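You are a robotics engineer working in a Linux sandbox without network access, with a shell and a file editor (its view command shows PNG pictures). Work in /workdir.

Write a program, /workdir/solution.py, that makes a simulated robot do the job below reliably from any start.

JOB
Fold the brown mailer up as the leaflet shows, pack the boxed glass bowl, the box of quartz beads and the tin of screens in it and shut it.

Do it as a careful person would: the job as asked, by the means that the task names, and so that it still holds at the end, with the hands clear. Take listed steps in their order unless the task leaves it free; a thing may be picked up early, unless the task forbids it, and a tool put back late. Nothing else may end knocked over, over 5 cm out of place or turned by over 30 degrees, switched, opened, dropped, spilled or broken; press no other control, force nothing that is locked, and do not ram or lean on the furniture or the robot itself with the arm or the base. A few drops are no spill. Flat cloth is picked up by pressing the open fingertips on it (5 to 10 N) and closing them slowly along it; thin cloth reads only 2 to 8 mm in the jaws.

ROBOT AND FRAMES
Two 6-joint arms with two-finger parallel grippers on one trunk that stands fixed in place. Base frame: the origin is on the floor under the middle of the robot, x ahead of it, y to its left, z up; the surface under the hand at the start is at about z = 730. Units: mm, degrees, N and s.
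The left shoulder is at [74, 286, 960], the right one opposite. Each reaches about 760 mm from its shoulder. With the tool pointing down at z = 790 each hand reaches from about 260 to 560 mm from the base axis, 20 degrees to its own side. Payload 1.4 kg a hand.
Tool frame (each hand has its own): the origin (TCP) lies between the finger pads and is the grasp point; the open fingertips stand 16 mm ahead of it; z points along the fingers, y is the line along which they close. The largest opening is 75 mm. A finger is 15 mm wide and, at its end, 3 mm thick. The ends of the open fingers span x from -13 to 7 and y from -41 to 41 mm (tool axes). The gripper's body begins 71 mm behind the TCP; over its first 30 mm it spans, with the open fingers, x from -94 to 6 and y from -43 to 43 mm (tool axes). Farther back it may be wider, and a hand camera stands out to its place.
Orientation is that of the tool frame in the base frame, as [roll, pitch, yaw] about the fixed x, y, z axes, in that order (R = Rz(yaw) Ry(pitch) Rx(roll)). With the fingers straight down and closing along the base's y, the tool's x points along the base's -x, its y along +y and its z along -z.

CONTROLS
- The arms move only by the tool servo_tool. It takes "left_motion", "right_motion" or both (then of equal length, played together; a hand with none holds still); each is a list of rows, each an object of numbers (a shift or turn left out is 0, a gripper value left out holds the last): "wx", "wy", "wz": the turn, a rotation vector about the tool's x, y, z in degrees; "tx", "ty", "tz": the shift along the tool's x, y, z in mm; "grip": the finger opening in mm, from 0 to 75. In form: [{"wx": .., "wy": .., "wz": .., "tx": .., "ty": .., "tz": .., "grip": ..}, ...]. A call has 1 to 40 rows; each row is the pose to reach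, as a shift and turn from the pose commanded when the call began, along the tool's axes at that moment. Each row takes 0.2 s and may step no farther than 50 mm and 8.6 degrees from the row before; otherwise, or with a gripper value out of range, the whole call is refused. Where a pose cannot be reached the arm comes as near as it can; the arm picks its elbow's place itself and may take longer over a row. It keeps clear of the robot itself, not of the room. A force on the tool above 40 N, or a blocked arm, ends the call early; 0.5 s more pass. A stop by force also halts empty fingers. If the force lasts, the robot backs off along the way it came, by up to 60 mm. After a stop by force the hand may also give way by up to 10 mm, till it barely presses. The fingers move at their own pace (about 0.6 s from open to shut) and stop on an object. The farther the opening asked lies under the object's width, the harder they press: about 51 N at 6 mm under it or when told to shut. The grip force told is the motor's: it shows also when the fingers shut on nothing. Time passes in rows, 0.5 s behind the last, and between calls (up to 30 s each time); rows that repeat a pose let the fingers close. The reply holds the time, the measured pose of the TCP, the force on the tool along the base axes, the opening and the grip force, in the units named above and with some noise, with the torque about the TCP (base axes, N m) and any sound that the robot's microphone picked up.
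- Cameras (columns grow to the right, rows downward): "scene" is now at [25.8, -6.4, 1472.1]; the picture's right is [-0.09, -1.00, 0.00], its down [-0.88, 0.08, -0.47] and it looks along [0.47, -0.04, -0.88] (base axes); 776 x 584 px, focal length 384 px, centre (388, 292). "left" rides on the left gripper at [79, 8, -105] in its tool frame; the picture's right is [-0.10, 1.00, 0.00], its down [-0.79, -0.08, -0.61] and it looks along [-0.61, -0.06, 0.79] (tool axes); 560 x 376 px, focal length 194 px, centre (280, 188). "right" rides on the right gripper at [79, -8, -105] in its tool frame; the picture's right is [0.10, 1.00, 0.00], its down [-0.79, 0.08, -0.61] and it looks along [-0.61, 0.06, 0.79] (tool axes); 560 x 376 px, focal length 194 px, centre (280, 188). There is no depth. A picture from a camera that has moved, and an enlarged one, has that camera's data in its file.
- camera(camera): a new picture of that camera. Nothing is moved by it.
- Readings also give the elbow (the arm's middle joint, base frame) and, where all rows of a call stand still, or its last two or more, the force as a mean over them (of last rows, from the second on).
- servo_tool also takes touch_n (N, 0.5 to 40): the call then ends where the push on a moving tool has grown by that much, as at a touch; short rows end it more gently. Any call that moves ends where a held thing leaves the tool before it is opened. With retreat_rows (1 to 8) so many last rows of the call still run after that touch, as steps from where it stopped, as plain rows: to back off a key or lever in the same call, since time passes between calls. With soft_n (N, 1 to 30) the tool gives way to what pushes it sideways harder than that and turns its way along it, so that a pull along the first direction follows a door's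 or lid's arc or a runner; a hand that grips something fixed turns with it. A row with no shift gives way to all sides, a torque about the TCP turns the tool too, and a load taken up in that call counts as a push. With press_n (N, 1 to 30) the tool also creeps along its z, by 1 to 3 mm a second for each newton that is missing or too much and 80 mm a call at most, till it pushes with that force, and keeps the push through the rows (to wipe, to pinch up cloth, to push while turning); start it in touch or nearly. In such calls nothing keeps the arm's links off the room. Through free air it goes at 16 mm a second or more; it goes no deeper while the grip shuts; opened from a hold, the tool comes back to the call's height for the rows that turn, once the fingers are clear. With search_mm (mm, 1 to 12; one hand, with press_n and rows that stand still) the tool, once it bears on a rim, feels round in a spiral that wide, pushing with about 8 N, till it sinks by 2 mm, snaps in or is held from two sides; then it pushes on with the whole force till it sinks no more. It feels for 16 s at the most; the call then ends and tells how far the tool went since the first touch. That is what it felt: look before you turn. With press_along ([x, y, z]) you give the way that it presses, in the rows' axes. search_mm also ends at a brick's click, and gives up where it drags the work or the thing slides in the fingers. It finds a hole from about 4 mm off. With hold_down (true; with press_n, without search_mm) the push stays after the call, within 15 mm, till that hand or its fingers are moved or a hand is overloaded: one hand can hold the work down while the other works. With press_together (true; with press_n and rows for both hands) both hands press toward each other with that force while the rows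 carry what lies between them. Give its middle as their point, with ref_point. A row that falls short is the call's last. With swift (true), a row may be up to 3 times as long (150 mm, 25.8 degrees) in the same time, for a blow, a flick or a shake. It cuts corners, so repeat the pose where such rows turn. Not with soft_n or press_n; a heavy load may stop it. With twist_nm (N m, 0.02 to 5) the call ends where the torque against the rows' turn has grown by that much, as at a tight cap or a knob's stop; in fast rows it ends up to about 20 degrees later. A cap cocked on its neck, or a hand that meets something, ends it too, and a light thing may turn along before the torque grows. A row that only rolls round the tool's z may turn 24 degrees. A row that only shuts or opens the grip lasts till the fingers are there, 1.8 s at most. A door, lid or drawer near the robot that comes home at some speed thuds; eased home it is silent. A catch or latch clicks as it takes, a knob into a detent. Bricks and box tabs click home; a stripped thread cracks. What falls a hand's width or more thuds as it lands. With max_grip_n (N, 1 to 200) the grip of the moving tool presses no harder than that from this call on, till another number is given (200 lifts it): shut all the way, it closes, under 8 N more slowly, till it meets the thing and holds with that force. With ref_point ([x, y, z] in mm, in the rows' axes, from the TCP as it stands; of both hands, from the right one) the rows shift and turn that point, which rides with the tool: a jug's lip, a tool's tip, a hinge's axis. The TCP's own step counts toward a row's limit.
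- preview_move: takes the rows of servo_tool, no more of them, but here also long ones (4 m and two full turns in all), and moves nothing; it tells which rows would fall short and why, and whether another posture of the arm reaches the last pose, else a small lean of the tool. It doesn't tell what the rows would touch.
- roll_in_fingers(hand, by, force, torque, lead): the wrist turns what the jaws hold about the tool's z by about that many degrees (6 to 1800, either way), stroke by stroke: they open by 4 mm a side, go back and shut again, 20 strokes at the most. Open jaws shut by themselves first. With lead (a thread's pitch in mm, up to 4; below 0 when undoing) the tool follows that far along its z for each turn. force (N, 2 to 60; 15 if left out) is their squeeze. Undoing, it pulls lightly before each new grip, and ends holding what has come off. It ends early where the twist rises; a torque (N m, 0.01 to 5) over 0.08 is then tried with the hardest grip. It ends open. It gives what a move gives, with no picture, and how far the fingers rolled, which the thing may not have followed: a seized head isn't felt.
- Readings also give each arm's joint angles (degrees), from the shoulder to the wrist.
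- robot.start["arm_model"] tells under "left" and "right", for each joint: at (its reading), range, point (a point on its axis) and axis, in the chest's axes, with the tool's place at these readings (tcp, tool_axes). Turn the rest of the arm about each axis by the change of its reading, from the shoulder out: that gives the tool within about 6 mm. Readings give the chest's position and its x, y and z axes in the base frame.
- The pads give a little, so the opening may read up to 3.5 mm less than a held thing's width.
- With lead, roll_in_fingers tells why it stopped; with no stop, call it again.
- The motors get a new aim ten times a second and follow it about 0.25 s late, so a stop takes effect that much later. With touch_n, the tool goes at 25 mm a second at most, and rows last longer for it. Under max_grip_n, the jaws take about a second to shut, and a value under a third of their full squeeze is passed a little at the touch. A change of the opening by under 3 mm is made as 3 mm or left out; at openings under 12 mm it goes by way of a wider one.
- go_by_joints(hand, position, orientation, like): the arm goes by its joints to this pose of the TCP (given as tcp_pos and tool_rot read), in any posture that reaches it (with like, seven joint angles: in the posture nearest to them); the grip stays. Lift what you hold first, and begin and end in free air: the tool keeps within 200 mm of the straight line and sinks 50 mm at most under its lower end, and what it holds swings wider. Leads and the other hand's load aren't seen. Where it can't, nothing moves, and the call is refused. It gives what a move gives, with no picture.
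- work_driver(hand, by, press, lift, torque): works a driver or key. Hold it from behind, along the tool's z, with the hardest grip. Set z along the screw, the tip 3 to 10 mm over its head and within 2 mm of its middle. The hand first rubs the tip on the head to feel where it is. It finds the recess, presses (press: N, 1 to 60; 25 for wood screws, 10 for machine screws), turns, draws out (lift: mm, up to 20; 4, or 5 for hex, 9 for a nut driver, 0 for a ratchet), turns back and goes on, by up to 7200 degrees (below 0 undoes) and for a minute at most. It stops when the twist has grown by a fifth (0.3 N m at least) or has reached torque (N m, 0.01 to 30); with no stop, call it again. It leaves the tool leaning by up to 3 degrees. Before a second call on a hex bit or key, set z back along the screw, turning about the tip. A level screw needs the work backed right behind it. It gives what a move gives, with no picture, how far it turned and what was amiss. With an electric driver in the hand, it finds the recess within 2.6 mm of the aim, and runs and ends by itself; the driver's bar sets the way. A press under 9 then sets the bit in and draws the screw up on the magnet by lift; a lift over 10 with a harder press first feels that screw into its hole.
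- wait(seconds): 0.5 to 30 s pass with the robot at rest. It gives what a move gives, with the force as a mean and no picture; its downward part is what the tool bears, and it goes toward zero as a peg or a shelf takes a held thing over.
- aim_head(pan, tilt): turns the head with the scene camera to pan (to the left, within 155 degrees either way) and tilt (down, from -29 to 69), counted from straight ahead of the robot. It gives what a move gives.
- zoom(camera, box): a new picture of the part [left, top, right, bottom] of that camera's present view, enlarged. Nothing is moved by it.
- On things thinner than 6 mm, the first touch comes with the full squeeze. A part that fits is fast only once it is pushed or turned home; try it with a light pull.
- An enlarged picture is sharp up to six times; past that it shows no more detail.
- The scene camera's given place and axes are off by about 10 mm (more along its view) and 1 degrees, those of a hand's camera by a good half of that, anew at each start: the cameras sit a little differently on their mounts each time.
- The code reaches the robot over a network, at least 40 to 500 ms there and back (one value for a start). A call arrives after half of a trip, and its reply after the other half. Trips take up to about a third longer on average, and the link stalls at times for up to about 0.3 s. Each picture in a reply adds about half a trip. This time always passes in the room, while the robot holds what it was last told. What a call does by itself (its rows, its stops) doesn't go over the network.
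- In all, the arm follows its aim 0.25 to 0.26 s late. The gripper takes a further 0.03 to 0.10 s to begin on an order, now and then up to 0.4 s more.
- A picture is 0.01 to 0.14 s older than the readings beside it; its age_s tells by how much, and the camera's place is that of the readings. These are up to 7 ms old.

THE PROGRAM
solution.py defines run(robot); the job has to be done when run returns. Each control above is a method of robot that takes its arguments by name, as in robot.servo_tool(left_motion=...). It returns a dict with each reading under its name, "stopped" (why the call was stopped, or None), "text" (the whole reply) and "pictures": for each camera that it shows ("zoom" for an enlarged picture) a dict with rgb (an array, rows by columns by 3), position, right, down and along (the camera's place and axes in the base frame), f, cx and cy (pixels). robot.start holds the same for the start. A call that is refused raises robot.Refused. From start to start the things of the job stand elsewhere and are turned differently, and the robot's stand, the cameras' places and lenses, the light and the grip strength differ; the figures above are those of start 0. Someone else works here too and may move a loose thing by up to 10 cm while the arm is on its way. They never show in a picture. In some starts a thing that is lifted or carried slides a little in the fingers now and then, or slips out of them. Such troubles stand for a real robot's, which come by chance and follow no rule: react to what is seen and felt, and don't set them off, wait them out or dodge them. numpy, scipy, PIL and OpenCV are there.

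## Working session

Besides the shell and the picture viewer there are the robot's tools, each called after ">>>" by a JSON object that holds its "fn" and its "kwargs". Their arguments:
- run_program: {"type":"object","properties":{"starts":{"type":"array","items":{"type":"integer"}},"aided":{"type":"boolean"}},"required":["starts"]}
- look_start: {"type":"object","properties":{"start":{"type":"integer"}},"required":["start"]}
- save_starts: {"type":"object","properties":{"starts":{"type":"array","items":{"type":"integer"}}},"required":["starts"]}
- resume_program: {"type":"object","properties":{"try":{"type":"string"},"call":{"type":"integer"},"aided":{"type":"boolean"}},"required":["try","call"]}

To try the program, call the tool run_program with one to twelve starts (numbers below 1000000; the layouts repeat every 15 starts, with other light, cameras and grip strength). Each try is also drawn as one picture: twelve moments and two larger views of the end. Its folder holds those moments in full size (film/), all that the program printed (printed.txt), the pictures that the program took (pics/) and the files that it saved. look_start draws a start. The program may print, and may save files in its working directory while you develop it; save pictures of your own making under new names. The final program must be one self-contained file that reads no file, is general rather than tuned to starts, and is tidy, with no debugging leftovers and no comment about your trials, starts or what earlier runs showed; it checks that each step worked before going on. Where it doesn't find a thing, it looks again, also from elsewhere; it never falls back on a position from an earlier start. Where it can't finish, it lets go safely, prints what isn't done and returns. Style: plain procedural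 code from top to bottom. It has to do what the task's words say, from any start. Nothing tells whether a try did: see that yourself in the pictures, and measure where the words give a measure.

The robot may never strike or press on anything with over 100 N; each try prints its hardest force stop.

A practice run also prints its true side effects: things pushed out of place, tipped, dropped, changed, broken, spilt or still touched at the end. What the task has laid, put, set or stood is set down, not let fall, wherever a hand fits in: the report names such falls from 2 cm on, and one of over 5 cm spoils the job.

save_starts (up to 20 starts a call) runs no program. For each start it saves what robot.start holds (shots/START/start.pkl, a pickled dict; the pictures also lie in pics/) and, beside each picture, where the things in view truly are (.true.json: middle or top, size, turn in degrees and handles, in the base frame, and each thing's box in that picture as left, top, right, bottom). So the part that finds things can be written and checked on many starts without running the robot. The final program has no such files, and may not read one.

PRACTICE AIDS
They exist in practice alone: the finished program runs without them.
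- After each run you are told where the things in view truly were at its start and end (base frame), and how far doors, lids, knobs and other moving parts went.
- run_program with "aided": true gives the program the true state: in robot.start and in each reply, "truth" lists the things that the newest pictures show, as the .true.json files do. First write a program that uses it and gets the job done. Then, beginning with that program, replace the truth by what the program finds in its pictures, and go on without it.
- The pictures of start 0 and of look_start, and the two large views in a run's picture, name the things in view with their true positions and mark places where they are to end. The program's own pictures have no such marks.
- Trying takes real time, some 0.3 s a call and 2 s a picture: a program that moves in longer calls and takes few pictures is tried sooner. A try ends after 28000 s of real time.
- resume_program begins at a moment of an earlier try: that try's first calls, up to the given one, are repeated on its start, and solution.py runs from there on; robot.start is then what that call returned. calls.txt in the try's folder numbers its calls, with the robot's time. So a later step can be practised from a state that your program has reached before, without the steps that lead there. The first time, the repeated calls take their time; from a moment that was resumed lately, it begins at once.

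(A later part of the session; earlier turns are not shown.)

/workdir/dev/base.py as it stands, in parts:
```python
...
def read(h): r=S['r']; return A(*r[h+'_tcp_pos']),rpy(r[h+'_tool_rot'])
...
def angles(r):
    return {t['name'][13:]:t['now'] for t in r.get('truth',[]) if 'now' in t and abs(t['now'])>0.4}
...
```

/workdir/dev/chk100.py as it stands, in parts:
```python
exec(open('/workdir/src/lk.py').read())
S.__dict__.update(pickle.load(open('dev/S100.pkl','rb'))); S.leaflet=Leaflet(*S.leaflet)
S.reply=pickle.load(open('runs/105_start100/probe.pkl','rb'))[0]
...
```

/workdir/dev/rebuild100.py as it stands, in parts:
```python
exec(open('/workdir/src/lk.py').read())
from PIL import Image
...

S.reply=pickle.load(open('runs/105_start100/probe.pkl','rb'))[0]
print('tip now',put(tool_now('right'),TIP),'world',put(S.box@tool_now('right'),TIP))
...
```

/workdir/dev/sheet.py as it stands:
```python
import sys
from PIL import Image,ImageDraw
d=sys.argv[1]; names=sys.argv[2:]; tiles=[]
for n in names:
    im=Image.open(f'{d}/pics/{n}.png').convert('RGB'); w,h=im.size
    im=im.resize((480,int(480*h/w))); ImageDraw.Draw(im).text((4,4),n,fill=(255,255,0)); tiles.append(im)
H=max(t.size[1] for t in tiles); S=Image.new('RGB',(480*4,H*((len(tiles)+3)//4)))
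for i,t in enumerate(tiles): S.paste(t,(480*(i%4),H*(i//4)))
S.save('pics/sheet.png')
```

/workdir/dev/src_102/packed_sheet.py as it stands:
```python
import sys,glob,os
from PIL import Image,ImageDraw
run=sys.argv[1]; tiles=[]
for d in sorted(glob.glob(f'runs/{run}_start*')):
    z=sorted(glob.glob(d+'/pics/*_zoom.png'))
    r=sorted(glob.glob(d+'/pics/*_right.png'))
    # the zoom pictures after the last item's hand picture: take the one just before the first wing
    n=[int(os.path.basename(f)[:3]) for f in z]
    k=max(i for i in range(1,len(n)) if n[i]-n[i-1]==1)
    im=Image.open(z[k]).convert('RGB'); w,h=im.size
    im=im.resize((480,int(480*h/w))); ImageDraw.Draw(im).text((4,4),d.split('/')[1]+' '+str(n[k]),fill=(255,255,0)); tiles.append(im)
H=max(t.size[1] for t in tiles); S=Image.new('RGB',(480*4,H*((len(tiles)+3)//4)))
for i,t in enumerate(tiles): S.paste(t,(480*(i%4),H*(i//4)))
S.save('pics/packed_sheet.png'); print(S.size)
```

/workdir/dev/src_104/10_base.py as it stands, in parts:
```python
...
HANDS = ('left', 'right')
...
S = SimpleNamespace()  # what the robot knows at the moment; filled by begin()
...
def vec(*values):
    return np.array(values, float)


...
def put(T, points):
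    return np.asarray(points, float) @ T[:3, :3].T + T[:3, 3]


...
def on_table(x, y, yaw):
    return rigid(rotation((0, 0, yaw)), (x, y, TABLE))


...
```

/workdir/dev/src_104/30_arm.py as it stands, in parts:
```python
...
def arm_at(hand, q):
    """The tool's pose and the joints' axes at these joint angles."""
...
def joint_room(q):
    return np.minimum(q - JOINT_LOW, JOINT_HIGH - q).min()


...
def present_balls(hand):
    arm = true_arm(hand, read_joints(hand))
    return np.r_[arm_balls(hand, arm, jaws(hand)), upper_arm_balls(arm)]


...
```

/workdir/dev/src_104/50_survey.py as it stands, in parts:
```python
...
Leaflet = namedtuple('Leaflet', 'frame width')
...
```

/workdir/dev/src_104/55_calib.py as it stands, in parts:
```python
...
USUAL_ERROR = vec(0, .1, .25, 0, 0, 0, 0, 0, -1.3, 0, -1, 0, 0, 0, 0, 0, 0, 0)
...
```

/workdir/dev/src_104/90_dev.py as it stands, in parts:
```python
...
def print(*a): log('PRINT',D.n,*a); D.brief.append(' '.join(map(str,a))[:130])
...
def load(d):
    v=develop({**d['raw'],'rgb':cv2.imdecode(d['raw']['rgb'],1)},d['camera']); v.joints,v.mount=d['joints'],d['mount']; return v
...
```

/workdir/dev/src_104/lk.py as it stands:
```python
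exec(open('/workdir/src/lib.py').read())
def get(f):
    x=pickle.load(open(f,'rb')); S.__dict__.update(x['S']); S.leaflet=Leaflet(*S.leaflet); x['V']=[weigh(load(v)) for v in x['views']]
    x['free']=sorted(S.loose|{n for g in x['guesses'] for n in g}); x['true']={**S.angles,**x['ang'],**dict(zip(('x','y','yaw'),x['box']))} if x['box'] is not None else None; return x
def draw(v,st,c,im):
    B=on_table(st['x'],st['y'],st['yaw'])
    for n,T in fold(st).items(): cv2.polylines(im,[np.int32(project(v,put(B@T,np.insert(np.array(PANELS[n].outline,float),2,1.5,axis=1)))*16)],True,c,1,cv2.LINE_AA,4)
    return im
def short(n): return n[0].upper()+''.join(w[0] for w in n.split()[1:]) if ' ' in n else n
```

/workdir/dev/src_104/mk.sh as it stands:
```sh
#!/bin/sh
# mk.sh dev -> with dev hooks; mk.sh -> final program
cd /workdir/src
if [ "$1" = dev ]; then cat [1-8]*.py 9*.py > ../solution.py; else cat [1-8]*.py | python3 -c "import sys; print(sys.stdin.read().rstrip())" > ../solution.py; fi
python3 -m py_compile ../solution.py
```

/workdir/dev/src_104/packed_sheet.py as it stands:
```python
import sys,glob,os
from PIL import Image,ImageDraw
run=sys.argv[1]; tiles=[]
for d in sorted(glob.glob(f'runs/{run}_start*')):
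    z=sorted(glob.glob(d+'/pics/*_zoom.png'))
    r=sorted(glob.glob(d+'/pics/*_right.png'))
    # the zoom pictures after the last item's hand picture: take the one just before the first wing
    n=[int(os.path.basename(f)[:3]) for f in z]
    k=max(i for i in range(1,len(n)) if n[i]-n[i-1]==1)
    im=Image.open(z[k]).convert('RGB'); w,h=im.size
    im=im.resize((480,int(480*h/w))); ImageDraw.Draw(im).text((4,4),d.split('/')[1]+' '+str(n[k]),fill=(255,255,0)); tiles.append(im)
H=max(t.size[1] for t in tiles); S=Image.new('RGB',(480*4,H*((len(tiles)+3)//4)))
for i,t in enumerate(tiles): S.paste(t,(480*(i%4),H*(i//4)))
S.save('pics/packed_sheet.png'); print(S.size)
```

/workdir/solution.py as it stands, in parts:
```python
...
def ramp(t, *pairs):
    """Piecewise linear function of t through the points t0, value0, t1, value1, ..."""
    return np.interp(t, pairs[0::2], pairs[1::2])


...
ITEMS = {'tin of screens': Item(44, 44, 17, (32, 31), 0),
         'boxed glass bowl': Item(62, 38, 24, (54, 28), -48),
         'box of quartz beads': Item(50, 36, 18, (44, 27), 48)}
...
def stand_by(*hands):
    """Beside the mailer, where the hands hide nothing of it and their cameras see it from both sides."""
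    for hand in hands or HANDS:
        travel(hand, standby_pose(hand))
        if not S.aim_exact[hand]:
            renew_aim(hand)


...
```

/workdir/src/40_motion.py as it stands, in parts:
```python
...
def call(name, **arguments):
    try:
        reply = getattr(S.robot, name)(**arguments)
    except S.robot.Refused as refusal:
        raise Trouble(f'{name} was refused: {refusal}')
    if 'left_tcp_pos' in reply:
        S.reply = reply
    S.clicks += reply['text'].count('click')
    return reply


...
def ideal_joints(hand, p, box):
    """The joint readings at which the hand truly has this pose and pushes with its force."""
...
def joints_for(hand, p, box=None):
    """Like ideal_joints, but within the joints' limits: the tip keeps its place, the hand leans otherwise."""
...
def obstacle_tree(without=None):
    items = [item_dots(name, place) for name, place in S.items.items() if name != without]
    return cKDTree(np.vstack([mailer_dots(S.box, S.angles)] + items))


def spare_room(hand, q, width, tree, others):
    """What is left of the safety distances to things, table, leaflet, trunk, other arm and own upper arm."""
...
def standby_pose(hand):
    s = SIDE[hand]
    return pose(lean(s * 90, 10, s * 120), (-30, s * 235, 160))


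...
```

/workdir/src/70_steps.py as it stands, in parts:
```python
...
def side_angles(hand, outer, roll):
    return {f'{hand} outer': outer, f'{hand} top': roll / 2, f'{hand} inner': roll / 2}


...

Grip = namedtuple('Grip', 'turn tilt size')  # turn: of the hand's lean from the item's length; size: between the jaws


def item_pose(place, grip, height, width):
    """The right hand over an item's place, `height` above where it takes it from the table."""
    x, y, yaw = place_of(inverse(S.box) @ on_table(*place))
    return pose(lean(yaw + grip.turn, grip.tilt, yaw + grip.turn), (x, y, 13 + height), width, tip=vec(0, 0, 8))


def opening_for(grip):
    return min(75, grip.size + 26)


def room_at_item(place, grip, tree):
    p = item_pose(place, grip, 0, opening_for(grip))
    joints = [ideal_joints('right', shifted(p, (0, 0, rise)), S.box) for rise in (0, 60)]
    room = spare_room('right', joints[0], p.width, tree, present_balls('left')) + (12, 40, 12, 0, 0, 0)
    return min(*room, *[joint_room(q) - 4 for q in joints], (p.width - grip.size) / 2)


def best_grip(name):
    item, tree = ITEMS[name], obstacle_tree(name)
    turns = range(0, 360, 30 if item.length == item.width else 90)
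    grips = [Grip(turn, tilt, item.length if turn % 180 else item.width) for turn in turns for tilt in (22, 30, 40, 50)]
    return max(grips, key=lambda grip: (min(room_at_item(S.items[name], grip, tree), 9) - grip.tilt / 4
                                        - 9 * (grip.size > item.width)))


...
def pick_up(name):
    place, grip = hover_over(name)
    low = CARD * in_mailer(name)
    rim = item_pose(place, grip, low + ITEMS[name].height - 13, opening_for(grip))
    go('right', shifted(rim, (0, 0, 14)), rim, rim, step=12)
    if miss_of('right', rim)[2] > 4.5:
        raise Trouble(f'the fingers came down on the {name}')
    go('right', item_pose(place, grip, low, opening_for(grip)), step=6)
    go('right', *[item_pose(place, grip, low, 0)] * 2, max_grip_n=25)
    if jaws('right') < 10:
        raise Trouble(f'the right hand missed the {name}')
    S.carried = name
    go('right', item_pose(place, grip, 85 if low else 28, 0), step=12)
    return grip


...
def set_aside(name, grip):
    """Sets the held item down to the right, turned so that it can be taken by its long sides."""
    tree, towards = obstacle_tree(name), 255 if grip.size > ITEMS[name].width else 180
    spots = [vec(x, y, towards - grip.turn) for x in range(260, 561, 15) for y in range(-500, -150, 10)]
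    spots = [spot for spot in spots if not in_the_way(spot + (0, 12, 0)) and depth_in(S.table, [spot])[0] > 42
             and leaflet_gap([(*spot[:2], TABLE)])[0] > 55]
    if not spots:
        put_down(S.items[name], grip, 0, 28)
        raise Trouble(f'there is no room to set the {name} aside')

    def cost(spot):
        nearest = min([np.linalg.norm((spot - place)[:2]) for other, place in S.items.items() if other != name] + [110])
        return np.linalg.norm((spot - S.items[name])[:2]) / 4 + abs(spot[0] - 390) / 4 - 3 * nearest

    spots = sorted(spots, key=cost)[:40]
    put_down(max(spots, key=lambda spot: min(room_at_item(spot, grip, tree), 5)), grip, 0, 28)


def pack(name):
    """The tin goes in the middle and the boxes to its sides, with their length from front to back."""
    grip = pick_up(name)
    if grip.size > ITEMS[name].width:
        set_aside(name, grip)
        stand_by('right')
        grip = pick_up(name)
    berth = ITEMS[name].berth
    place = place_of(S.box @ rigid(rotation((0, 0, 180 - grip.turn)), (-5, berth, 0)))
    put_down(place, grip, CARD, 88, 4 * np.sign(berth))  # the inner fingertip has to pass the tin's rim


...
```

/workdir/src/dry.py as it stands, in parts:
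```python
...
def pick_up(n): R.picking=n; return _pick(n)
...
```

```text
truly, parts that move: brown mailer left front ear turns from 90 (shut) to 0 (open) degrees: -0 at the start, -29.7 to 147.5 on the way, 89.5 at the end; brown mailer left outer wall turns from 90 (shut) to 0 (open) degrees: 0 at the start, 0 to 90.3 on the way, 89.6 at the end; brown mailer left wall top turns from 90 (shut) to 0 (open) degrees: 0 at the start, 0 to 99.1 on the way, 90 at the end; brown mailer left inner wall turns from 90 (shut) to 0 (open) degrees: 0 at the start, 0 to 109.9 on the way, 89.4 at the end; brown mailer front wall turns from 90 (shut) to 0 (open) degrees: 0 at the start, 0 to 147.4 on the way, 89.3 at the end; brown mailer left back ear turns from 90 (shut) to 0 (open) degrees: 0 at the start, 0 to 141.4 on the way, 89.6 at the end; brown mailer back wall turns from 90 (shut) to 0 (open) degrees: 0 at the start, 0 to 132.7 on the way, 91.1 at the end; brown mailer right front ear turns from 90 (shut) to 0 (open) degrees: -0 at the start, -29.7 to 147.6 on the way, 89.5 at the end
The mailer is folded, packed and shut.

start 115: the program ran to its end; ended at 1106 s after 467 calls; force stops 0; side effects: none; picture: runs/109_start115/film.png
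truly, at the start (base frame, mm): brown mailer middle [417.0, 142.0, 731.0], turned -74.0 degrees; boxed glass bowl middle [483.0, -265.0, 742.0], turned 2.0 degrees; brown mailer inside top [421.0, 143.0, 733.0], turned -74.0 degrees; box of quartz beads middle [467.0, -162.0, 739.0], turned -78.0 degrees; tin of screens middle [392.0, -131.0, 739.0], turned 7.0 degrees; brown mailer front wall middle [328.0, 117.0, 731.0], turned to 0.0 degrees (shut 90.0, open 0.0); brown mailer right inner wall middle [471.0, -49.0, 731.0], turned to 0.0 degrees (shut 90.0, open 0.0); brown mailer right front ear middle [362.0, 0.0, 731.0], turned to -0.0 degrees (shut 90.0, open 0.0); brown mailer right wall top middle [462.0, -16.0, 731.0], turned to 0.0 degrees (shut 90.0, open 0.0); brown mailer left front ear middle [296.0, 235.0, 731.0], turned to -0.0 degrees (shut 90.0, open 0.0); brown mailer right outer wall middle [452.0, 17.0, 731.0], turned to 0.0 degrees (shut 90.0, open 0.0); brown mailer left outer wall middle [382.0, 267.0, 731.0], turned to 0.0 degrees (shut 90.0, open 0.0); brown mailer left wall top middle [372.0, 301.0, 731.0], turned to 0.0 degrees (shut 90.0, open 0.0); brown mailer back wall middle [507.0, 168.0, 731.0], turned to -0.0 degrees (shut 90.0, open 0.0); brown mailer right back ear middle [538.0, 49.0, 731.0], turned to 0.0 degrees (shut 90.0, open 0.0); brown mailer left inner wall middle [363.0, 334.0, 731.0], turned to 0.0 degrees (shut 90.0, open 0.0)
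truly, at the end (base frame, mm): brown mailer middle [412.0, 7.0, 731.0], turned -85.0 degrees; brown mailer left wall top middle [404.0, 102.0, 795.0], turned to 90.4 degrees (shut 90.0, open 0.0); brown mailer right wall top middle [419.0, -88.0, 795.0], turned to 86.1 degrees (shut 90.0, open 0.0); brown mailer left outer wall middle [404.0, 106.0, 763.0], turned to 89.6 degrees (shut 90.0, open 0.0); brown mailer right front ear middle [385.0, -90.0, 762.0], turned to 89.5 degrees (shut 90.0, open 0.0); brown mailer left lid wing middle [405.0, 94.0, 769.0], turned to 91.0 degrees (shut 90.0, open 0.0); brown mailer right outer wall middle [420.0, -91.0, 763.0], turned to 89.6 degrees (shut 90.0, open 0.0); brown mailer left inner wall middle [405.0, 98.0, 763.0], turned to 89.0 degrees (shut 90.0, open 0.0); brown mailer left front ear middle [370.0, 99.0, 762.0], turned to 89.5 degrees (shut 90.0, open 0.0); brown mailer right inner wall middle [419.0, -84.0, 764.0], turned to 93.3 degrees (shut 90.0, open 0.0); brown mailer right lid wing middle [419.0, -79.0, 769.0], turned to 91.3 degrees (shut 90.0, open 0.0); brown mailer lid middle [412.0, 7.0, 792.0], turned to 91.0 degrees (shut 90.0, open 0.0); brown mailer front wall middle [350.0, 2.0, 763.0], turned to 89.2 degrees (shut 90.0, open 0.0); brown mailer tuck flap middle [353.0, 3.0, 762.0], turned to 88.6 degrees (shut 90.0, open 0.0); brown mailer back wall middle [473.0, 12.0, 763.0], turned to 91.2 degrees (shut 90.0, open 0.0); mailer leaflet middle [724.0, -231.0, 863.0], turned -92.0 degrees
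truly, parts that move: brown mailer front wall turns from 90 (shut) to 0 (open) degrees: 0 at the start, 0 to 149.4 on the way, 89.2 at the end; brown mailer right inner wall turns from 90 (shut) to 0 (open) degrees: 0 at the start, 0 to 112 on the way, 93.3 at the end; brown mailer right front ear turns from 90 (shut) to 0 (open) degrees: -0 at the start, -38.7 to 147.2 on the way, 89.5 at the end; brown mailer right wall top turns from 90 (shut) to 0 (open) degrees: 0 at the start, 0 to 98.7 on the way, 86.1 at the end; brown mailer left front ear turns from 90 (shut) to 0 (open) degrees: -0 at the start, -38.7 to 149.7 on the way, 89.5 at the end; brown mailer right outer wall turns from 90 (shut) to 0 (open) degrees: 0 at the start, 0 to 90.3 on the way, 89.6 at the end; brown mailer left outer wall turns from 90 (shut) to 0 (open) degrees: 0 at the start, 0 to 90.3 on the way, 89.6 at the end; brown mailer left wall top turns from 90 (shut) to 0 (open) degrees: 0 at the start, 0 to 99.3 on the way, 90.4 at the end
The mailer is folded, packed and shut.
```

```bash
cd /workdir; ls runs/109_start106/pics | grep png | tail -32 | tr '\n' ' '; python3 src/packed_sheet.py 109; python3 dev/sheet.py runs/109_start106 $(ls runs/109_start106/pics | grep png | tail -24 | sed 's/.png//'); sed -n 158,233p src/60_look.py; tail -75 runs/109_start106/calls.txt | awk '{printf "%s:%s:%s ",$1,$2,substr($4,1,4)}'
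```

```text
385_zoom.png 409_zoom.png 410_zoom.png 412_zoom.png 422_zoom.png 424_zoom.png 427_right.png 442_zoom.png 443_zoom.png 444_zoom.png 445_zoom.png 448_right.png 462_zoom.png 463_zoom.png 464_zoom.png 465_zoom.png 469_right.png 477_zoom.png 478_zoom.png 479_zoom.png 482_zoom.png 485_right.png 491_zoom.png 492_zoom.png 495_zoom.png 498_right.png 504_zoom.png 505_zoom.png 509_zoom.png 512_right.png 518_zoom.png 519_zoom.png (1920, 1083)
# ---------------------------------------------------------------------------------------------- the three things

def item_colour(view, name):
    if name == 'boxed glass bowl':
        return (view.red > .1) & (view.blue > .3)
    if name == 'box of quartz beads':
        return (view.red < -.55) & (view.blue > -.12)
    return (view.blue < -.75) & (view.red > -.15)


def item_in(view, name, near=None):
    """An item's place (x, y, yaw) by its coloured sides and white label, or None."""
    item = ITEMS[name]
    colour = item_colour(view, name)
    pixels = np.argwhere(colour)[:, ::-1]
    points = back_project(view, pixels, TABLE + item.height * .7)
    low, high = S.table.min(axis=0) - 20, S.table.max(axis=0) + 20
    keep = ((points[:, :2] > low) & (points[:, :2] < high)).all(axis=1) & (leaflet_gap(points) > 5)
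    if near is not None:
        keep &= np.linalg.norm(points[:, :2] - near[:2], axis=1) < 170
    pixels, points = pixels[keep], points[keep]
    if len(points) < 12:
        return None
    some = points[::len(points) // 200 + 1]
    together = np.linalg.norm(points - some[(cdist(some, some) < 45).sum(axis=1).argmax()], axis=1) < 75
    middle = (points[together].min(axis=0) + points[together].max(axis=0)) / 2
    around = np.zeros(colour.shape, 'u1')
    ring = [(*middle[:2], TABLE + item.height) + heading(a) * item.length * .9 for a in range(0, 360, 20)]
    cv2.fillPoly(around, [np.int32(project(view, ring))], 1)
    grey = (around > 0) & (np.abs(view.red) < .12) & (view.blue > -.3) & (view.blue < .25)
    pale = grey & (view.rgb[..., 1] > .5 * np.percentile(np.r_[view.rgb[grey, 1], 0], 90))
    _, labels, stats, _ = cv2.connectedComponentsWithStats(pale.astype('u1'), connectivity=4)
    found = []
    for i in 1 + np.flatnonzero(stats[1:, cv2.CC_STAT_AREA] > 30):
        face = back_project(view, np.argwhere(labels == i)[:, ::-1], TABLE + item.height)
        centre, (a, b), yaw = cv2.minAreaRect(np.float32(face[:, :2]))
        found.append((np.hypot(max(a, b) - item.label[0], min(a, b) - item.label[1])
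                      + np.linalg.norm(centre - middle[:2]) / 4, *centre, wrap(yaw if a > b else yaw + 90, 180)))
    return vec(*min(found)[1:]) if found and min(found)[0] < 16 else None


def table_view():
    return close_view(np.insert(S.table, 2, TABLE, axis=1))


def hides(hand, point):
    balls, eye = present_balls(hand), (S.scene_error @ S.overview.given)[:3, 3]
    return (np.linalg.norm(np.cross(balls[:, :3] - eye, unit(point - eye)), axis=1) - balls[:, 3]).min() < 32


def find_item(name):
    """Looks for an item where it lay, all over the table, with the hands out of the way, and from the hands."""
    for attempt in range(4):
        if attempt == 2:
            for hand in HANDS:
                park(hand)
        place = S.items.get(name) if attempt == 0 else item_in(table_view(), name)
        for _ in range(2):
            if place is not None:
                near, middle = place, vec(*place[:2], TABLE + 15)
                for hand in HANDS:
                    if hides(hand, middle):
                        park(hand)
                place = item_in(close_view(middle + [(110, 110, 0), (-110, -110, 0)]), name, near)
                if place is not None and np.linalg.norm((place - near)[:2]) < 25:
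                    S.items[name] = place
                    return place
    for move, hand in itertools.product((park, stand_by), HANDS[::-1]):
        move(hand)
        place = item_in(hand_view(hand), name)
        if place is not None:
            S.items[name] = place
            return place
    raise Trouble(f'the {name} is not in sight')


390:898.5:zoom 391:901.1:serv 392:902.2:wait 393:902.3:came 394:904.2:serv 395:905.2:serv 396:907.6:serv 397:908.8:serv 398:914.9:serv 399:917.5:serv 400:918.3:serv 401:919.1:serv 402:919.9:serv 403:921.3:serv 404:923.3:serv 405:924.5:serv 406:929.1:serv 407:929.2:zoom 408:929.6:zoom 409:929.8:zoom 410:930.1:zoom 411:932.8:serv 412:933.9:wait 413:934.0:came 414:936.0:serv 415:936.8:serv 416:940.6:serv 417:943.0:serv 418:945.4:serv 419:946.8:serv 420:949.5:serv 421:949.6:zoom 422:950.0:zoom 423:950.2:zoom 424:951.1:go_b 425:951.9:go_b 426:952.2:zoom 427:955.3:serv 428:956.5:wait 429:956.6:came 430:957.7:serv 431:960.1:serv 432:961.5:serv 433:964.4:serv 434:965.2:go_b 435:965.3:zoom 436:965.6:zoom 437:966.5:go_b 438:967.3:go_b 439:967.4:zoom 440:970.5:serv 441:971.5:wait 442:971.6:came 443:972.7:serv 444:975.1:serv 445:976.6:serv 446:979.4:serv 447:980.2:go_b 448:980.3:zoom 449:980.6:zoom 450:981.5:go_b 451:982.3:go_b 452:982.4:zoom 453:985.5:serv 454:986.6:wait 455:986.7:came 456:987.8:serv 457:990.2:serv 458:991.6:serv 459:994.5:serv 460:995.3:go_b 461:995.4:zoom 462:995.8:zoom 463:996.7:go_b 464:997.5:go_b 
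```

View /workdir/pics/sheet.png

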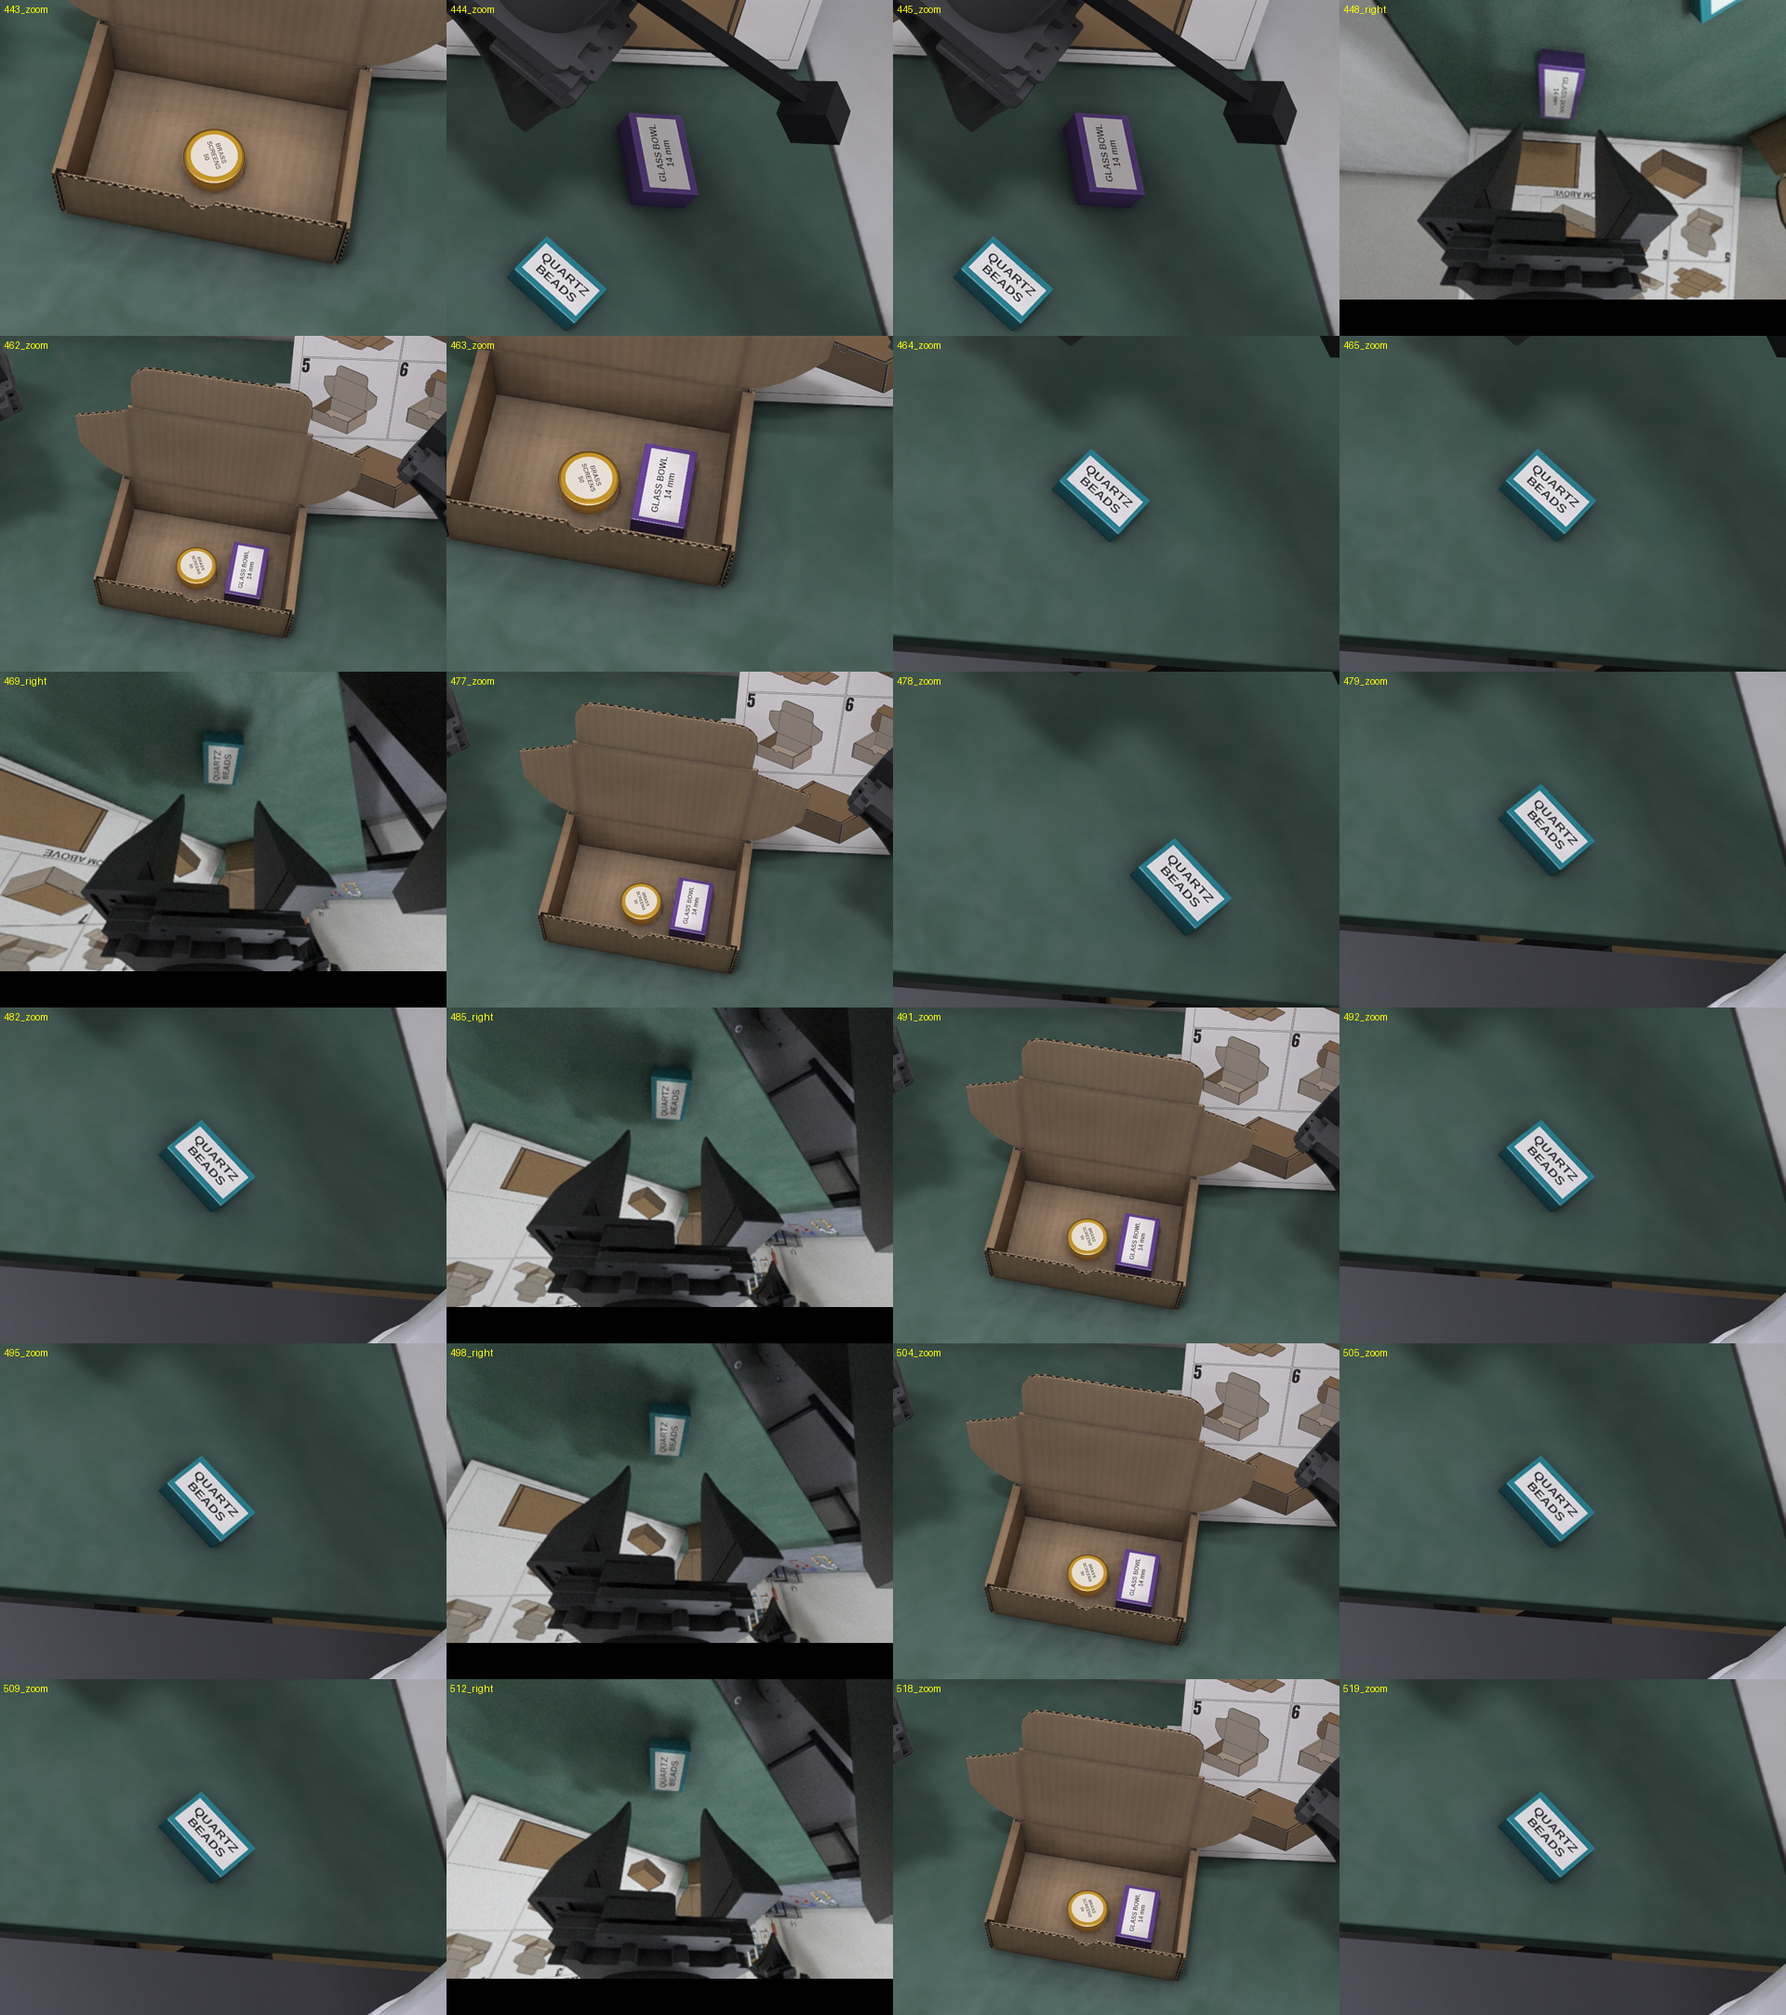

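```bash
cd /workdir; sed -n 84,127p src/30_arm.py; sed -n 137,166p src/40_motion.py; cat > dev/chk106.py <<'EOF'
exec(open('/workdir/src/lk.py').read())
S.__dict__.update(pickle.load(open('dev/S100.pkl','rb'))); S.error={h:USUAL_ERROR for h in HANDS}
S.leaflet=Leaflet(on_table(560,-250,0),420); S.box=on_table(400,16,-6)
S.angles.update(front=89,back=89,**side_angles('left',89,180),**side_angles('right',89,180))
S.reply=pickle.load(open('runs/105_start100/probe.pkl','rb'))[0]
T=arm_at('left',joints_for('left',standby_pose('left'))).tool
S.reply={**S.reply,'left_tcp_pos':T[:3,3],'left_tool_rot':Rotation.from_matrix(T[:3,:3]).as_euler('xyz',degrees=True)}
name='box of quartz beads'
for place in (vec(305,-279,46),vec(270,-327,39)):
  S.items={name:place}; tree=obstacle_tree(name); print(place,best_grip(name))
  for turn in (0,90,180,270):
    for tilt in (10,22,30,40):
        g=Grip(turn,tilt,50 if turn%180 else 36); p=item_pose(place,g,0,opening_for(g)); q=ideal_joints('right',p,S.box); a=arm_at('right',q)
        if joint_room(q)>-5: print(g,'room',round(room_at_item(place,g,tree),1),spare_room('right',q,p.width,tree,present_balls('left')),q,'cam',put(a.tool,(79,-8,-105)),'kn',a.pivots[3],'wr',a.pivots[4])
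EOF
python3 dev/chk106.py; cat runs/109_start106/pics/485_right.json; grep -rh "out of reach" runs/09*/log.txt runs/08*/log.txt | cut -c1-200 | sort | uniq | head -8
```

```text
@functools.lru_cache(None)
def hand_balls(hand, width):
    """Balls (x, y, z, radius) that fill the fingers, the gripper's body and the camera, in the tool frame."""
    balls = []
    for z in (14, 10, 6, 1, -4, -10, -17, -25, -33, -42, -52, -62):
        thick = ramp(z, -60, 27, -12, 7, 16, 2.6)
        r = min(thick / 2, 7)
        heel = ramp(z, -55, -94, -40, -55, 16, -6)
        for x in np.linspace(heel + r, 7 - r, int((7 - heel) / max(r * 1.6, 4)) + 2):
            balls += [(x, s * (width / 2 + y), z, r) for s in (1, -1) for y in {r, thick - r}]
    balls += [(x, y, -79, 9) for x in np.linspace(-86, -2, 7) for y in np.linspace(-35, 35, 6)]
    balls += [(-44, 0, z, 31) for z in (-110, -130, -150)] + [(-88, 0, -93, 9)]
    balls += [(x, 0, -122, 6) for x in range(-10, 80, 10)]
    balls += [(83 + x, 8 * SIDE[hand] + y, -115, 14) for x in (-7, 7) for y in (-9, 9)]
    return np.array(balls)


def arm_balls(hand, arm, width):
    """Balls that fill the hand, wrist and forearm, in the base frame."""
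    balls = hand_balls(hand, round(width))
    elbow, knuckle, wrist = arm.pivots[2:5]
    link, rise = unit(wrist - knuckle), arm.axes[4]
    return np.r_[np.c_[put(arm.tool, balls[:, :3]), balls[:, 3]],
                 [(*(knuckle + link * (102 * t - 27) + rise * (10 + 61 * t)), 32) for t in np.linspace(0, 1, 5)],
                 [(*(knuckle + 52 * link), 41)],
                 [(*p, 30) for p in np.linspace(knuckle, elbow, 9)]]


def upper_arm_balls(arm):
    base, shoulder, elbow = arm.pivots[:3]
    return np.array([(*p, 45) for p in np.linspace(shoulder, elbow, 7)] + [(*(base - 40 * UP), 55)])


def present_balls(hand):
    arm = true_arm(hand, read_joints(hand))
    return np.r_[arm_balls(hand, arm, jaws(hand)), upper_arm_balls(arm)]


def gap_between(balls, others):
    return (cdist(balls[:, :3], others[:, :3]) - balls[:, 3:] - others[:, 3]).min()



def leaflet_gap(points):
    """Distance from the leaflet, which leans back from its front edge."""
    x, y, z = put(inverse(S.leaflet.frame), points).T
    return np.max([(z * 193 - x * 265) / 328, -x, np.abs(y) - S.leaflet.width / 2, z - 265], axis=0)


def obstacle_tree(without=None):
    items = [item_dots(name, place) for name, place in S.items.items() if name != without]
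    return cKDTree(np.vstack([mailer_dots(S.box, S.angles)] + items))


def spare_room(hand, q, width, tree, others):
    """What is left of the safety distances to things, table, leaflet, trunk, other arm and own upper arm."""
    arm = true_arm(hand, q)
    balls = arm_balls(hand, arm, width)
    if S.carried and hand == 'right':
        balls = np.r_[[(*put(arm.tool, (0, y, 8)), 24) for y in (-14, 14)], balls]
    centres, radii = balls[:, :3], balls[:, 3]
    coarse = balls[(radii > 6) | (np.arange(len(balls)) % 4 == 0)]
    plate = np.hypot(np.maximum(centres[:, 0] - 150, 0), np.maximum(centres[:, 2] - 893, 0))
    mast = np.hypot(centres[:, 0], centres[:, 1]) - 60
    return np.minimum(40, [(tree.query(centres, distance_upper_bound=95)[0] - radii).min() - 16,
                           (centres[:, 2] - radii).min() - TABLE - 12,
                           (leaflet_gap(centres) - radii).min() - 22,
                           (np.minimum(plate, mast) - radii).min() - 16,
                           gap_between(coarse, others) - 22,
                           gap_between(coarse[coarse[:, 3] < 15], upper_arm_balls(arm)) - 18])


[ 305. -279.   46.] Grip(turn=180, tilt=22, size=36)
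Grip(turn=90, tilt=10, size=50) room 12.5 [40.  -7.3 40.  34.1 40.  40. ] [  2.7  20.4 140.8  12.2  -7.2  46.3] cam [ 230.7 -216.9  840. ] kn [ 307.5 -288.4  994.8] wr [ 316.1 -288.   921.3]
Grip(turn=90, tilt=22, size=50) room 12.5 [40.  -8.1 40.  20.  40.  40. ] [  9.5  16.2 148.7   1.7 -17.5  51.5] cam [ 217.7 -204.   817.8] kn [ 272.3 -264.4  992.4] wr [ 289.1 -261.6  920.4]
Grip(turn=90, tilt=30, size=50) room 12.5 [40.  -8.4 40.  12.9 40.  40. ] [ 14.8  15.4 153.1  -5.  -25.2  55.1] cam [ 210.8 -197.2  801. ] kn [ 251.1 -249.6  986.3] wr [ 271.3 -244.3  915.4]
Grip(turn=90, tilt=40, size=50) room 6.7 [40.  -8.6 40.   6.7 40.  40. ] [ 21.9  17.  157.4 -13.1 -35.8  59.9] cam [ 204.6 -191.2  778.5] kn [ 228.  -232.5  974.4] wr [ 250.  -223.7  904.3]
Grip(turn=180, tilt=10, size=36) room 13.0 [40.  -7.3 40.  40.  40.  40. ] [  6.8  20.4 140.8  11.2   6.4 -38.7] cam [ 244.4 -354.2  839.8] kn [ 306.1 -270.5  994.7] wr [ 315.8 -269.3  921.4]
Grip(turn=180, tilt=22, size=36) room 13.0 [40.  -8.1 40.  34.3 40.  40. ] [  0.9  15.6 150.1  -1.4  15.5 -43. ] cam [ 231.9 -367.5  817.5] kn [ 269.7 -296.9  991.6] wr [ 289.8 -296.6  920.4]
Grip(turn=180, tilt=30, size=36) room 13.0 [40.  -8.4 40.  27.4 40.  40. ] [ -3.9  14.5 155.5 -10.2  22.6 -45.8] cam [ 225.4 -374.4  800.8] kn [ 247.1 -312.7  984.8] wr [ 272.6 -314.4  915.3]
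Grip(turn=180, tilt=40, size=36) room 9.8 [40.  -8.6 40.  21.5 40.  40. ] [-10.6  16.2 161.2 -22.   32.5 -49.3] cam [ 219.4 -380.7  778.3] kn [ 221.8 -330.2  971.5] wr [ 252.  -335.8  904.2]
[ 270. -327.   39.] Grip(turn=180, tilt=22, size=36)
Grip(turn=90, tilt=10, size=50) room 7.6 [40.  -7.3 40.   7.6 40.  40. ] [ -9.7  15.3 149.    8.4  -6.8  40.9] cam [ 203.7 -256.9  840.1] kn [ 270.6 -336.   995. ] wr [ 279.9 -337.5  921.6]
Grip(turn=90, tilt=22, size=50) room -4.7 [40.  -8.1 40.  -4.7 40.  40. ] [ -2.4  10.6 157.5  -2.8 -16.5  46.5] cam [ 192.3 -242.5  817.8] kn [ 237.5 -307.3  992.2] wr [ 256.3 -308.1  920.6]
Grip(turn=90, tilt=30, size=50) room -11.0 [ 40.   -8.4  40.  -11.   40.   40. ] [  3.6   9.7 162.3 -10.3 -24.2  50.6] cam [ 186.4 -235.   801.1] kn [ 217.6 -290.2  985.8] wr [ 240.8 -288.7  915.6]
Grip(turn=90, tilt=40, size=50) room -16.4 [ 40.   -8.6  40.  -16.4  40.   40. ] [ 12.   12.3 166.9 -19.8 -35.   56.4] cam [ 180.8 -228.2  778.5] kn [ 196.6 -271.   973.7] wr [ 222.  -265.6  904.4]
Grip(turn=180, tilt=10, size=36) room 3.9 [40.  -7.3 40.   3.9 40.  40. ] [ -4.9  15.3 149.    8.7   6.9 -43.5] cam [ 200.6 -394.8  840.3] kn [ 272.9 -318.2  995. ] wr [ 281.8 -319.   921.6]
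Grip(turn=180, tilt=22, size=36) room -11.3 [ 40.   -8.1  40.  -11.3  40.   40. ] [-12.6  10.8 157.1  -1.7  17.  -49.5] cam [ 186.4 -406.6  818.1] kn [ 235.3 -339.1  992.5] wr [ 252.6 -342.9  920.7]
Grip(turn=180, tilt=30, size=36) room -19.0 [ 40.   -8.4  40.  -19.   40.   40. ] [-18.7  10.  161.5  -8.4  24.9 -54. ] cam [ 179.  -412.8  801.4] kn [ 213.  -351.7  986.5] wr [ 233.4 -358.6  915.7]
Grip(turn=180, tilt=40, size=36) room -25.7 [ 40.   -8.6  40.  -25.7  40.   40. ] [-27.2  12.5 165.5 -16.4  35.9 -60.3] cam [ 172.2 -418.4  778.9] kn [ 189.5 -366.7  974.9] wr [ 210.2 -377.4  904.7]
{"position": [181.8, -408.0, 872.7], "right": [-0.6624, 0.7477, -0.0468], "down": [0.3295, 0.3468, 0.8782], "along": [0.6729, 0.5663, -0.476], "f": 194.1, "cx": 280.0, "cy": 188.0, "age_s": 0.034}   ! 125 left hand out of reach, approached as far as the arm can: row 17 (row 17: the arm would meet the robot's body;
   ! 132 left hand out of reach, approached as far as the arm can: row 13 (row 13: the arm would meet the robot's body;
   ! 454 right hand out of reach, approached as far as the arm can: row 1 (row 1: the arm would meet the robot's body; 
   ! 455 right hand out of reach, approached as far as the arm can: row 1 (row 1: the arm would meet the robot's body; 
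   ! 46 right hand out of reach, approached as far as the arm can: row 7 (row 7: the arm would meet the robot's body; 
   ! 460 right hand out of reach, approached as far as the arm can: row 1 (row 1: the arm would meet the robot's body; 
   ! 49 right hand out of reach, approached as far as the arm can: row 1 (row 1: the arm would meet the robot's body; 
   ! 537 right hand out of reach, approached as far as the arm can: row 1 (row 1: the arm would meet the robot's body; 
```

```bash
cd /workdir; cp -r src dev/src_109; python3 - <<'EOF'
def sub(f,a,b):
    s=open(f).read(); assert s.count(a)==1,(f,a); open(f,'w').write(s.replace(a,b))
f='src/70_steps.py'
sub(f,"""def best_grip(name):
""","""def unfit_to_pack(name, grip):
    \"\"\"Only a leaning hand that holds an item by its long sides fits into the mailer.\"\"\"
    return grip.size > ITEMS[name].width or grip.tilt < PACKING_TILT


def best_grip(name):
    def merit(grip):
        room = ramp(room_at_item(S.items[name], grip, tree), -300, -900, 0, 0, 9, 9)
        return room - abs(grip.tilt - PACKING_TILT) / 4 - 9 * unfit_to_pack(name, grip)

""")
sub(f,"""    grips = [Grip(turn, tilt, item.length if turn % 180 else item.width) for turn in turns for tilt in (22, 30, 40, 50)]
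    return max(grips, key=lambda grip: (min(room_at_item(S.items[name], grip, tree), 9) - grip.tilt / 4
                                        - 9 * (grip.size > item.width)))
""","""    return max((Grip(turn, tilt, item.length if turn % 180 else item.width)
                for turn in turns for tilt in (PACKING_TILT, 30, 40, 50, 10, 0, -10)), key=merit)
""")
sub(f,"""size: between the jaws
""","""size: between the jaws
PACKING_TILT = 22
""")
sub(f,"the fingers came down on the {name}","the fingers did not get down around the {name}")
sub(f,"""    tree, towards = obstacle_tree(name), 255 if grip.size > ITEMS[name].width else 180
""","""    tree, lengthwise = obstacle_tree(name), grip.size > ITEMS[name].width
    towards, next_grip = 180 + 75 * lengthwise, Grip(grip.turn - 90 * lengthwise, PACKING_TILT, ITEMS[name].width)
""")
sub(f,"""    spots = sorted(spots, key=cost)[:40]
    put_down(max(spots, key=lambda spot: min(room_at_item(spot, grip, tree), 5)), grip, 0, 28)
""","""    def room(spot):
        return min(room_at_item(spot, grip, tree), 5) + min(room_at_item(spot, next_grip, tree), 5) / 4

    put_down(max(sorted(spots, key=cost)[:40], key=room), grip, 0, 28)
""")
sub(f,"""    if grip.size > ITEMS[name].width:
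        set_aside(name, grip)
        stand_by('right')
        grip = pick_up(name)
""","""    for _ in range(2):
        if unfit_to_pack(name, grip):
            set_aside(name, grip)
            stand_by('right')
            grip = pick_up(name)
""")
EOF
sh src/mk.sh; python3 dev/unused.py; awk 'length>120' solution.py | wc -l
sed -n '1,8p' dev/chk106.py > dev/chk106b.py; cat >> dev/chk106b.py <<'EOF'
def put_down(place,grip,*a): S.items[name]=place
for name,place in [('box of quartz beads',vec(*p)) for p in ((305,-279,46),(270,-327,39),(250,-300,0),(240,-280,45),(260,-350,-45),(400,-330,90))]+[('tin of screens',vec(235,-300,0)),('boxed glass bowl',vec(265,-260,20))]:
    S.items={name:place}; tree=obstacle_tree(name); t=time.time(); g=best_grip(name); out=[place,g,round(room_at_item(place,g,tree),1),round(time.time()-t,1)]
    if unfit_to_pack(name,g):
        set_aside(name,g); p=S.items[name]; h=best_grip(name); out+=['->',p,round(room_at_item(p,g,tree),1),h,round(room_at_item(p,h,tree),1)]
    print(*out)
EOF
python3 dev/chk106b.py & (timeout 100 python3 src/dry.py 4 2>&1 | tail -2 | cut -c1-300) & wait
```

```text
unused ['run']
undefined []
0
[ 305. -279.   46.] Grip(turn=180, tilt=22, size=36) 13.0 0.1
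[ 270. -327.   39.] Grip(turn=90, tilt=10, size=50) 7.6 0.1 -> [ 380. -330.  165.] 12.5 Grip(turn=0, tilt=22, size=36) 13.0
[ 250. -300.    0.] Grip(turn=90, tilt=22, size=50) 12.5 0.1 -> [ 335. -300.  165.] 12.5 Grip(turn=0, tilt=22, size=36) 13.0
[ 240. -280.   45.] Grip(turn=180, tilt=-10, size=36) 11.7 0.2 -> [ 335. -280.    0.] 13.0 Grip(turn=180, tilt=22, size=36) 13.0
[ 260. -350.  -45.] Grip(turn=270, tilt=0, size=50) 12.5 0.2 -> [ 335. -350.  -15.] 12.5 Grip(turn=180, tilt=22, size=36) 13.0
[ 400. -330.   90.] Grip(turn=0, tilt=22, size=36) 13.0 0.1
[ 235. -300.    0.] Grip(turn=270, tilt=22, size=44) 7.0 0.3
[ 265. -260.   20.] Grip(turn=90, tilt=22, size=62) 6.5 0.1 -> [ 335. -260.  165.] 6.5 Grip(turn=0, tilt=22, size=38) 13.0
The mailer is folded, packed and shut.
 1359s 469 calls cpu 36 pick_up box:leaf=7; set_aside/put_down box:leaf=7; slide_blank box:leaf=7; fold_ears gap=2
```

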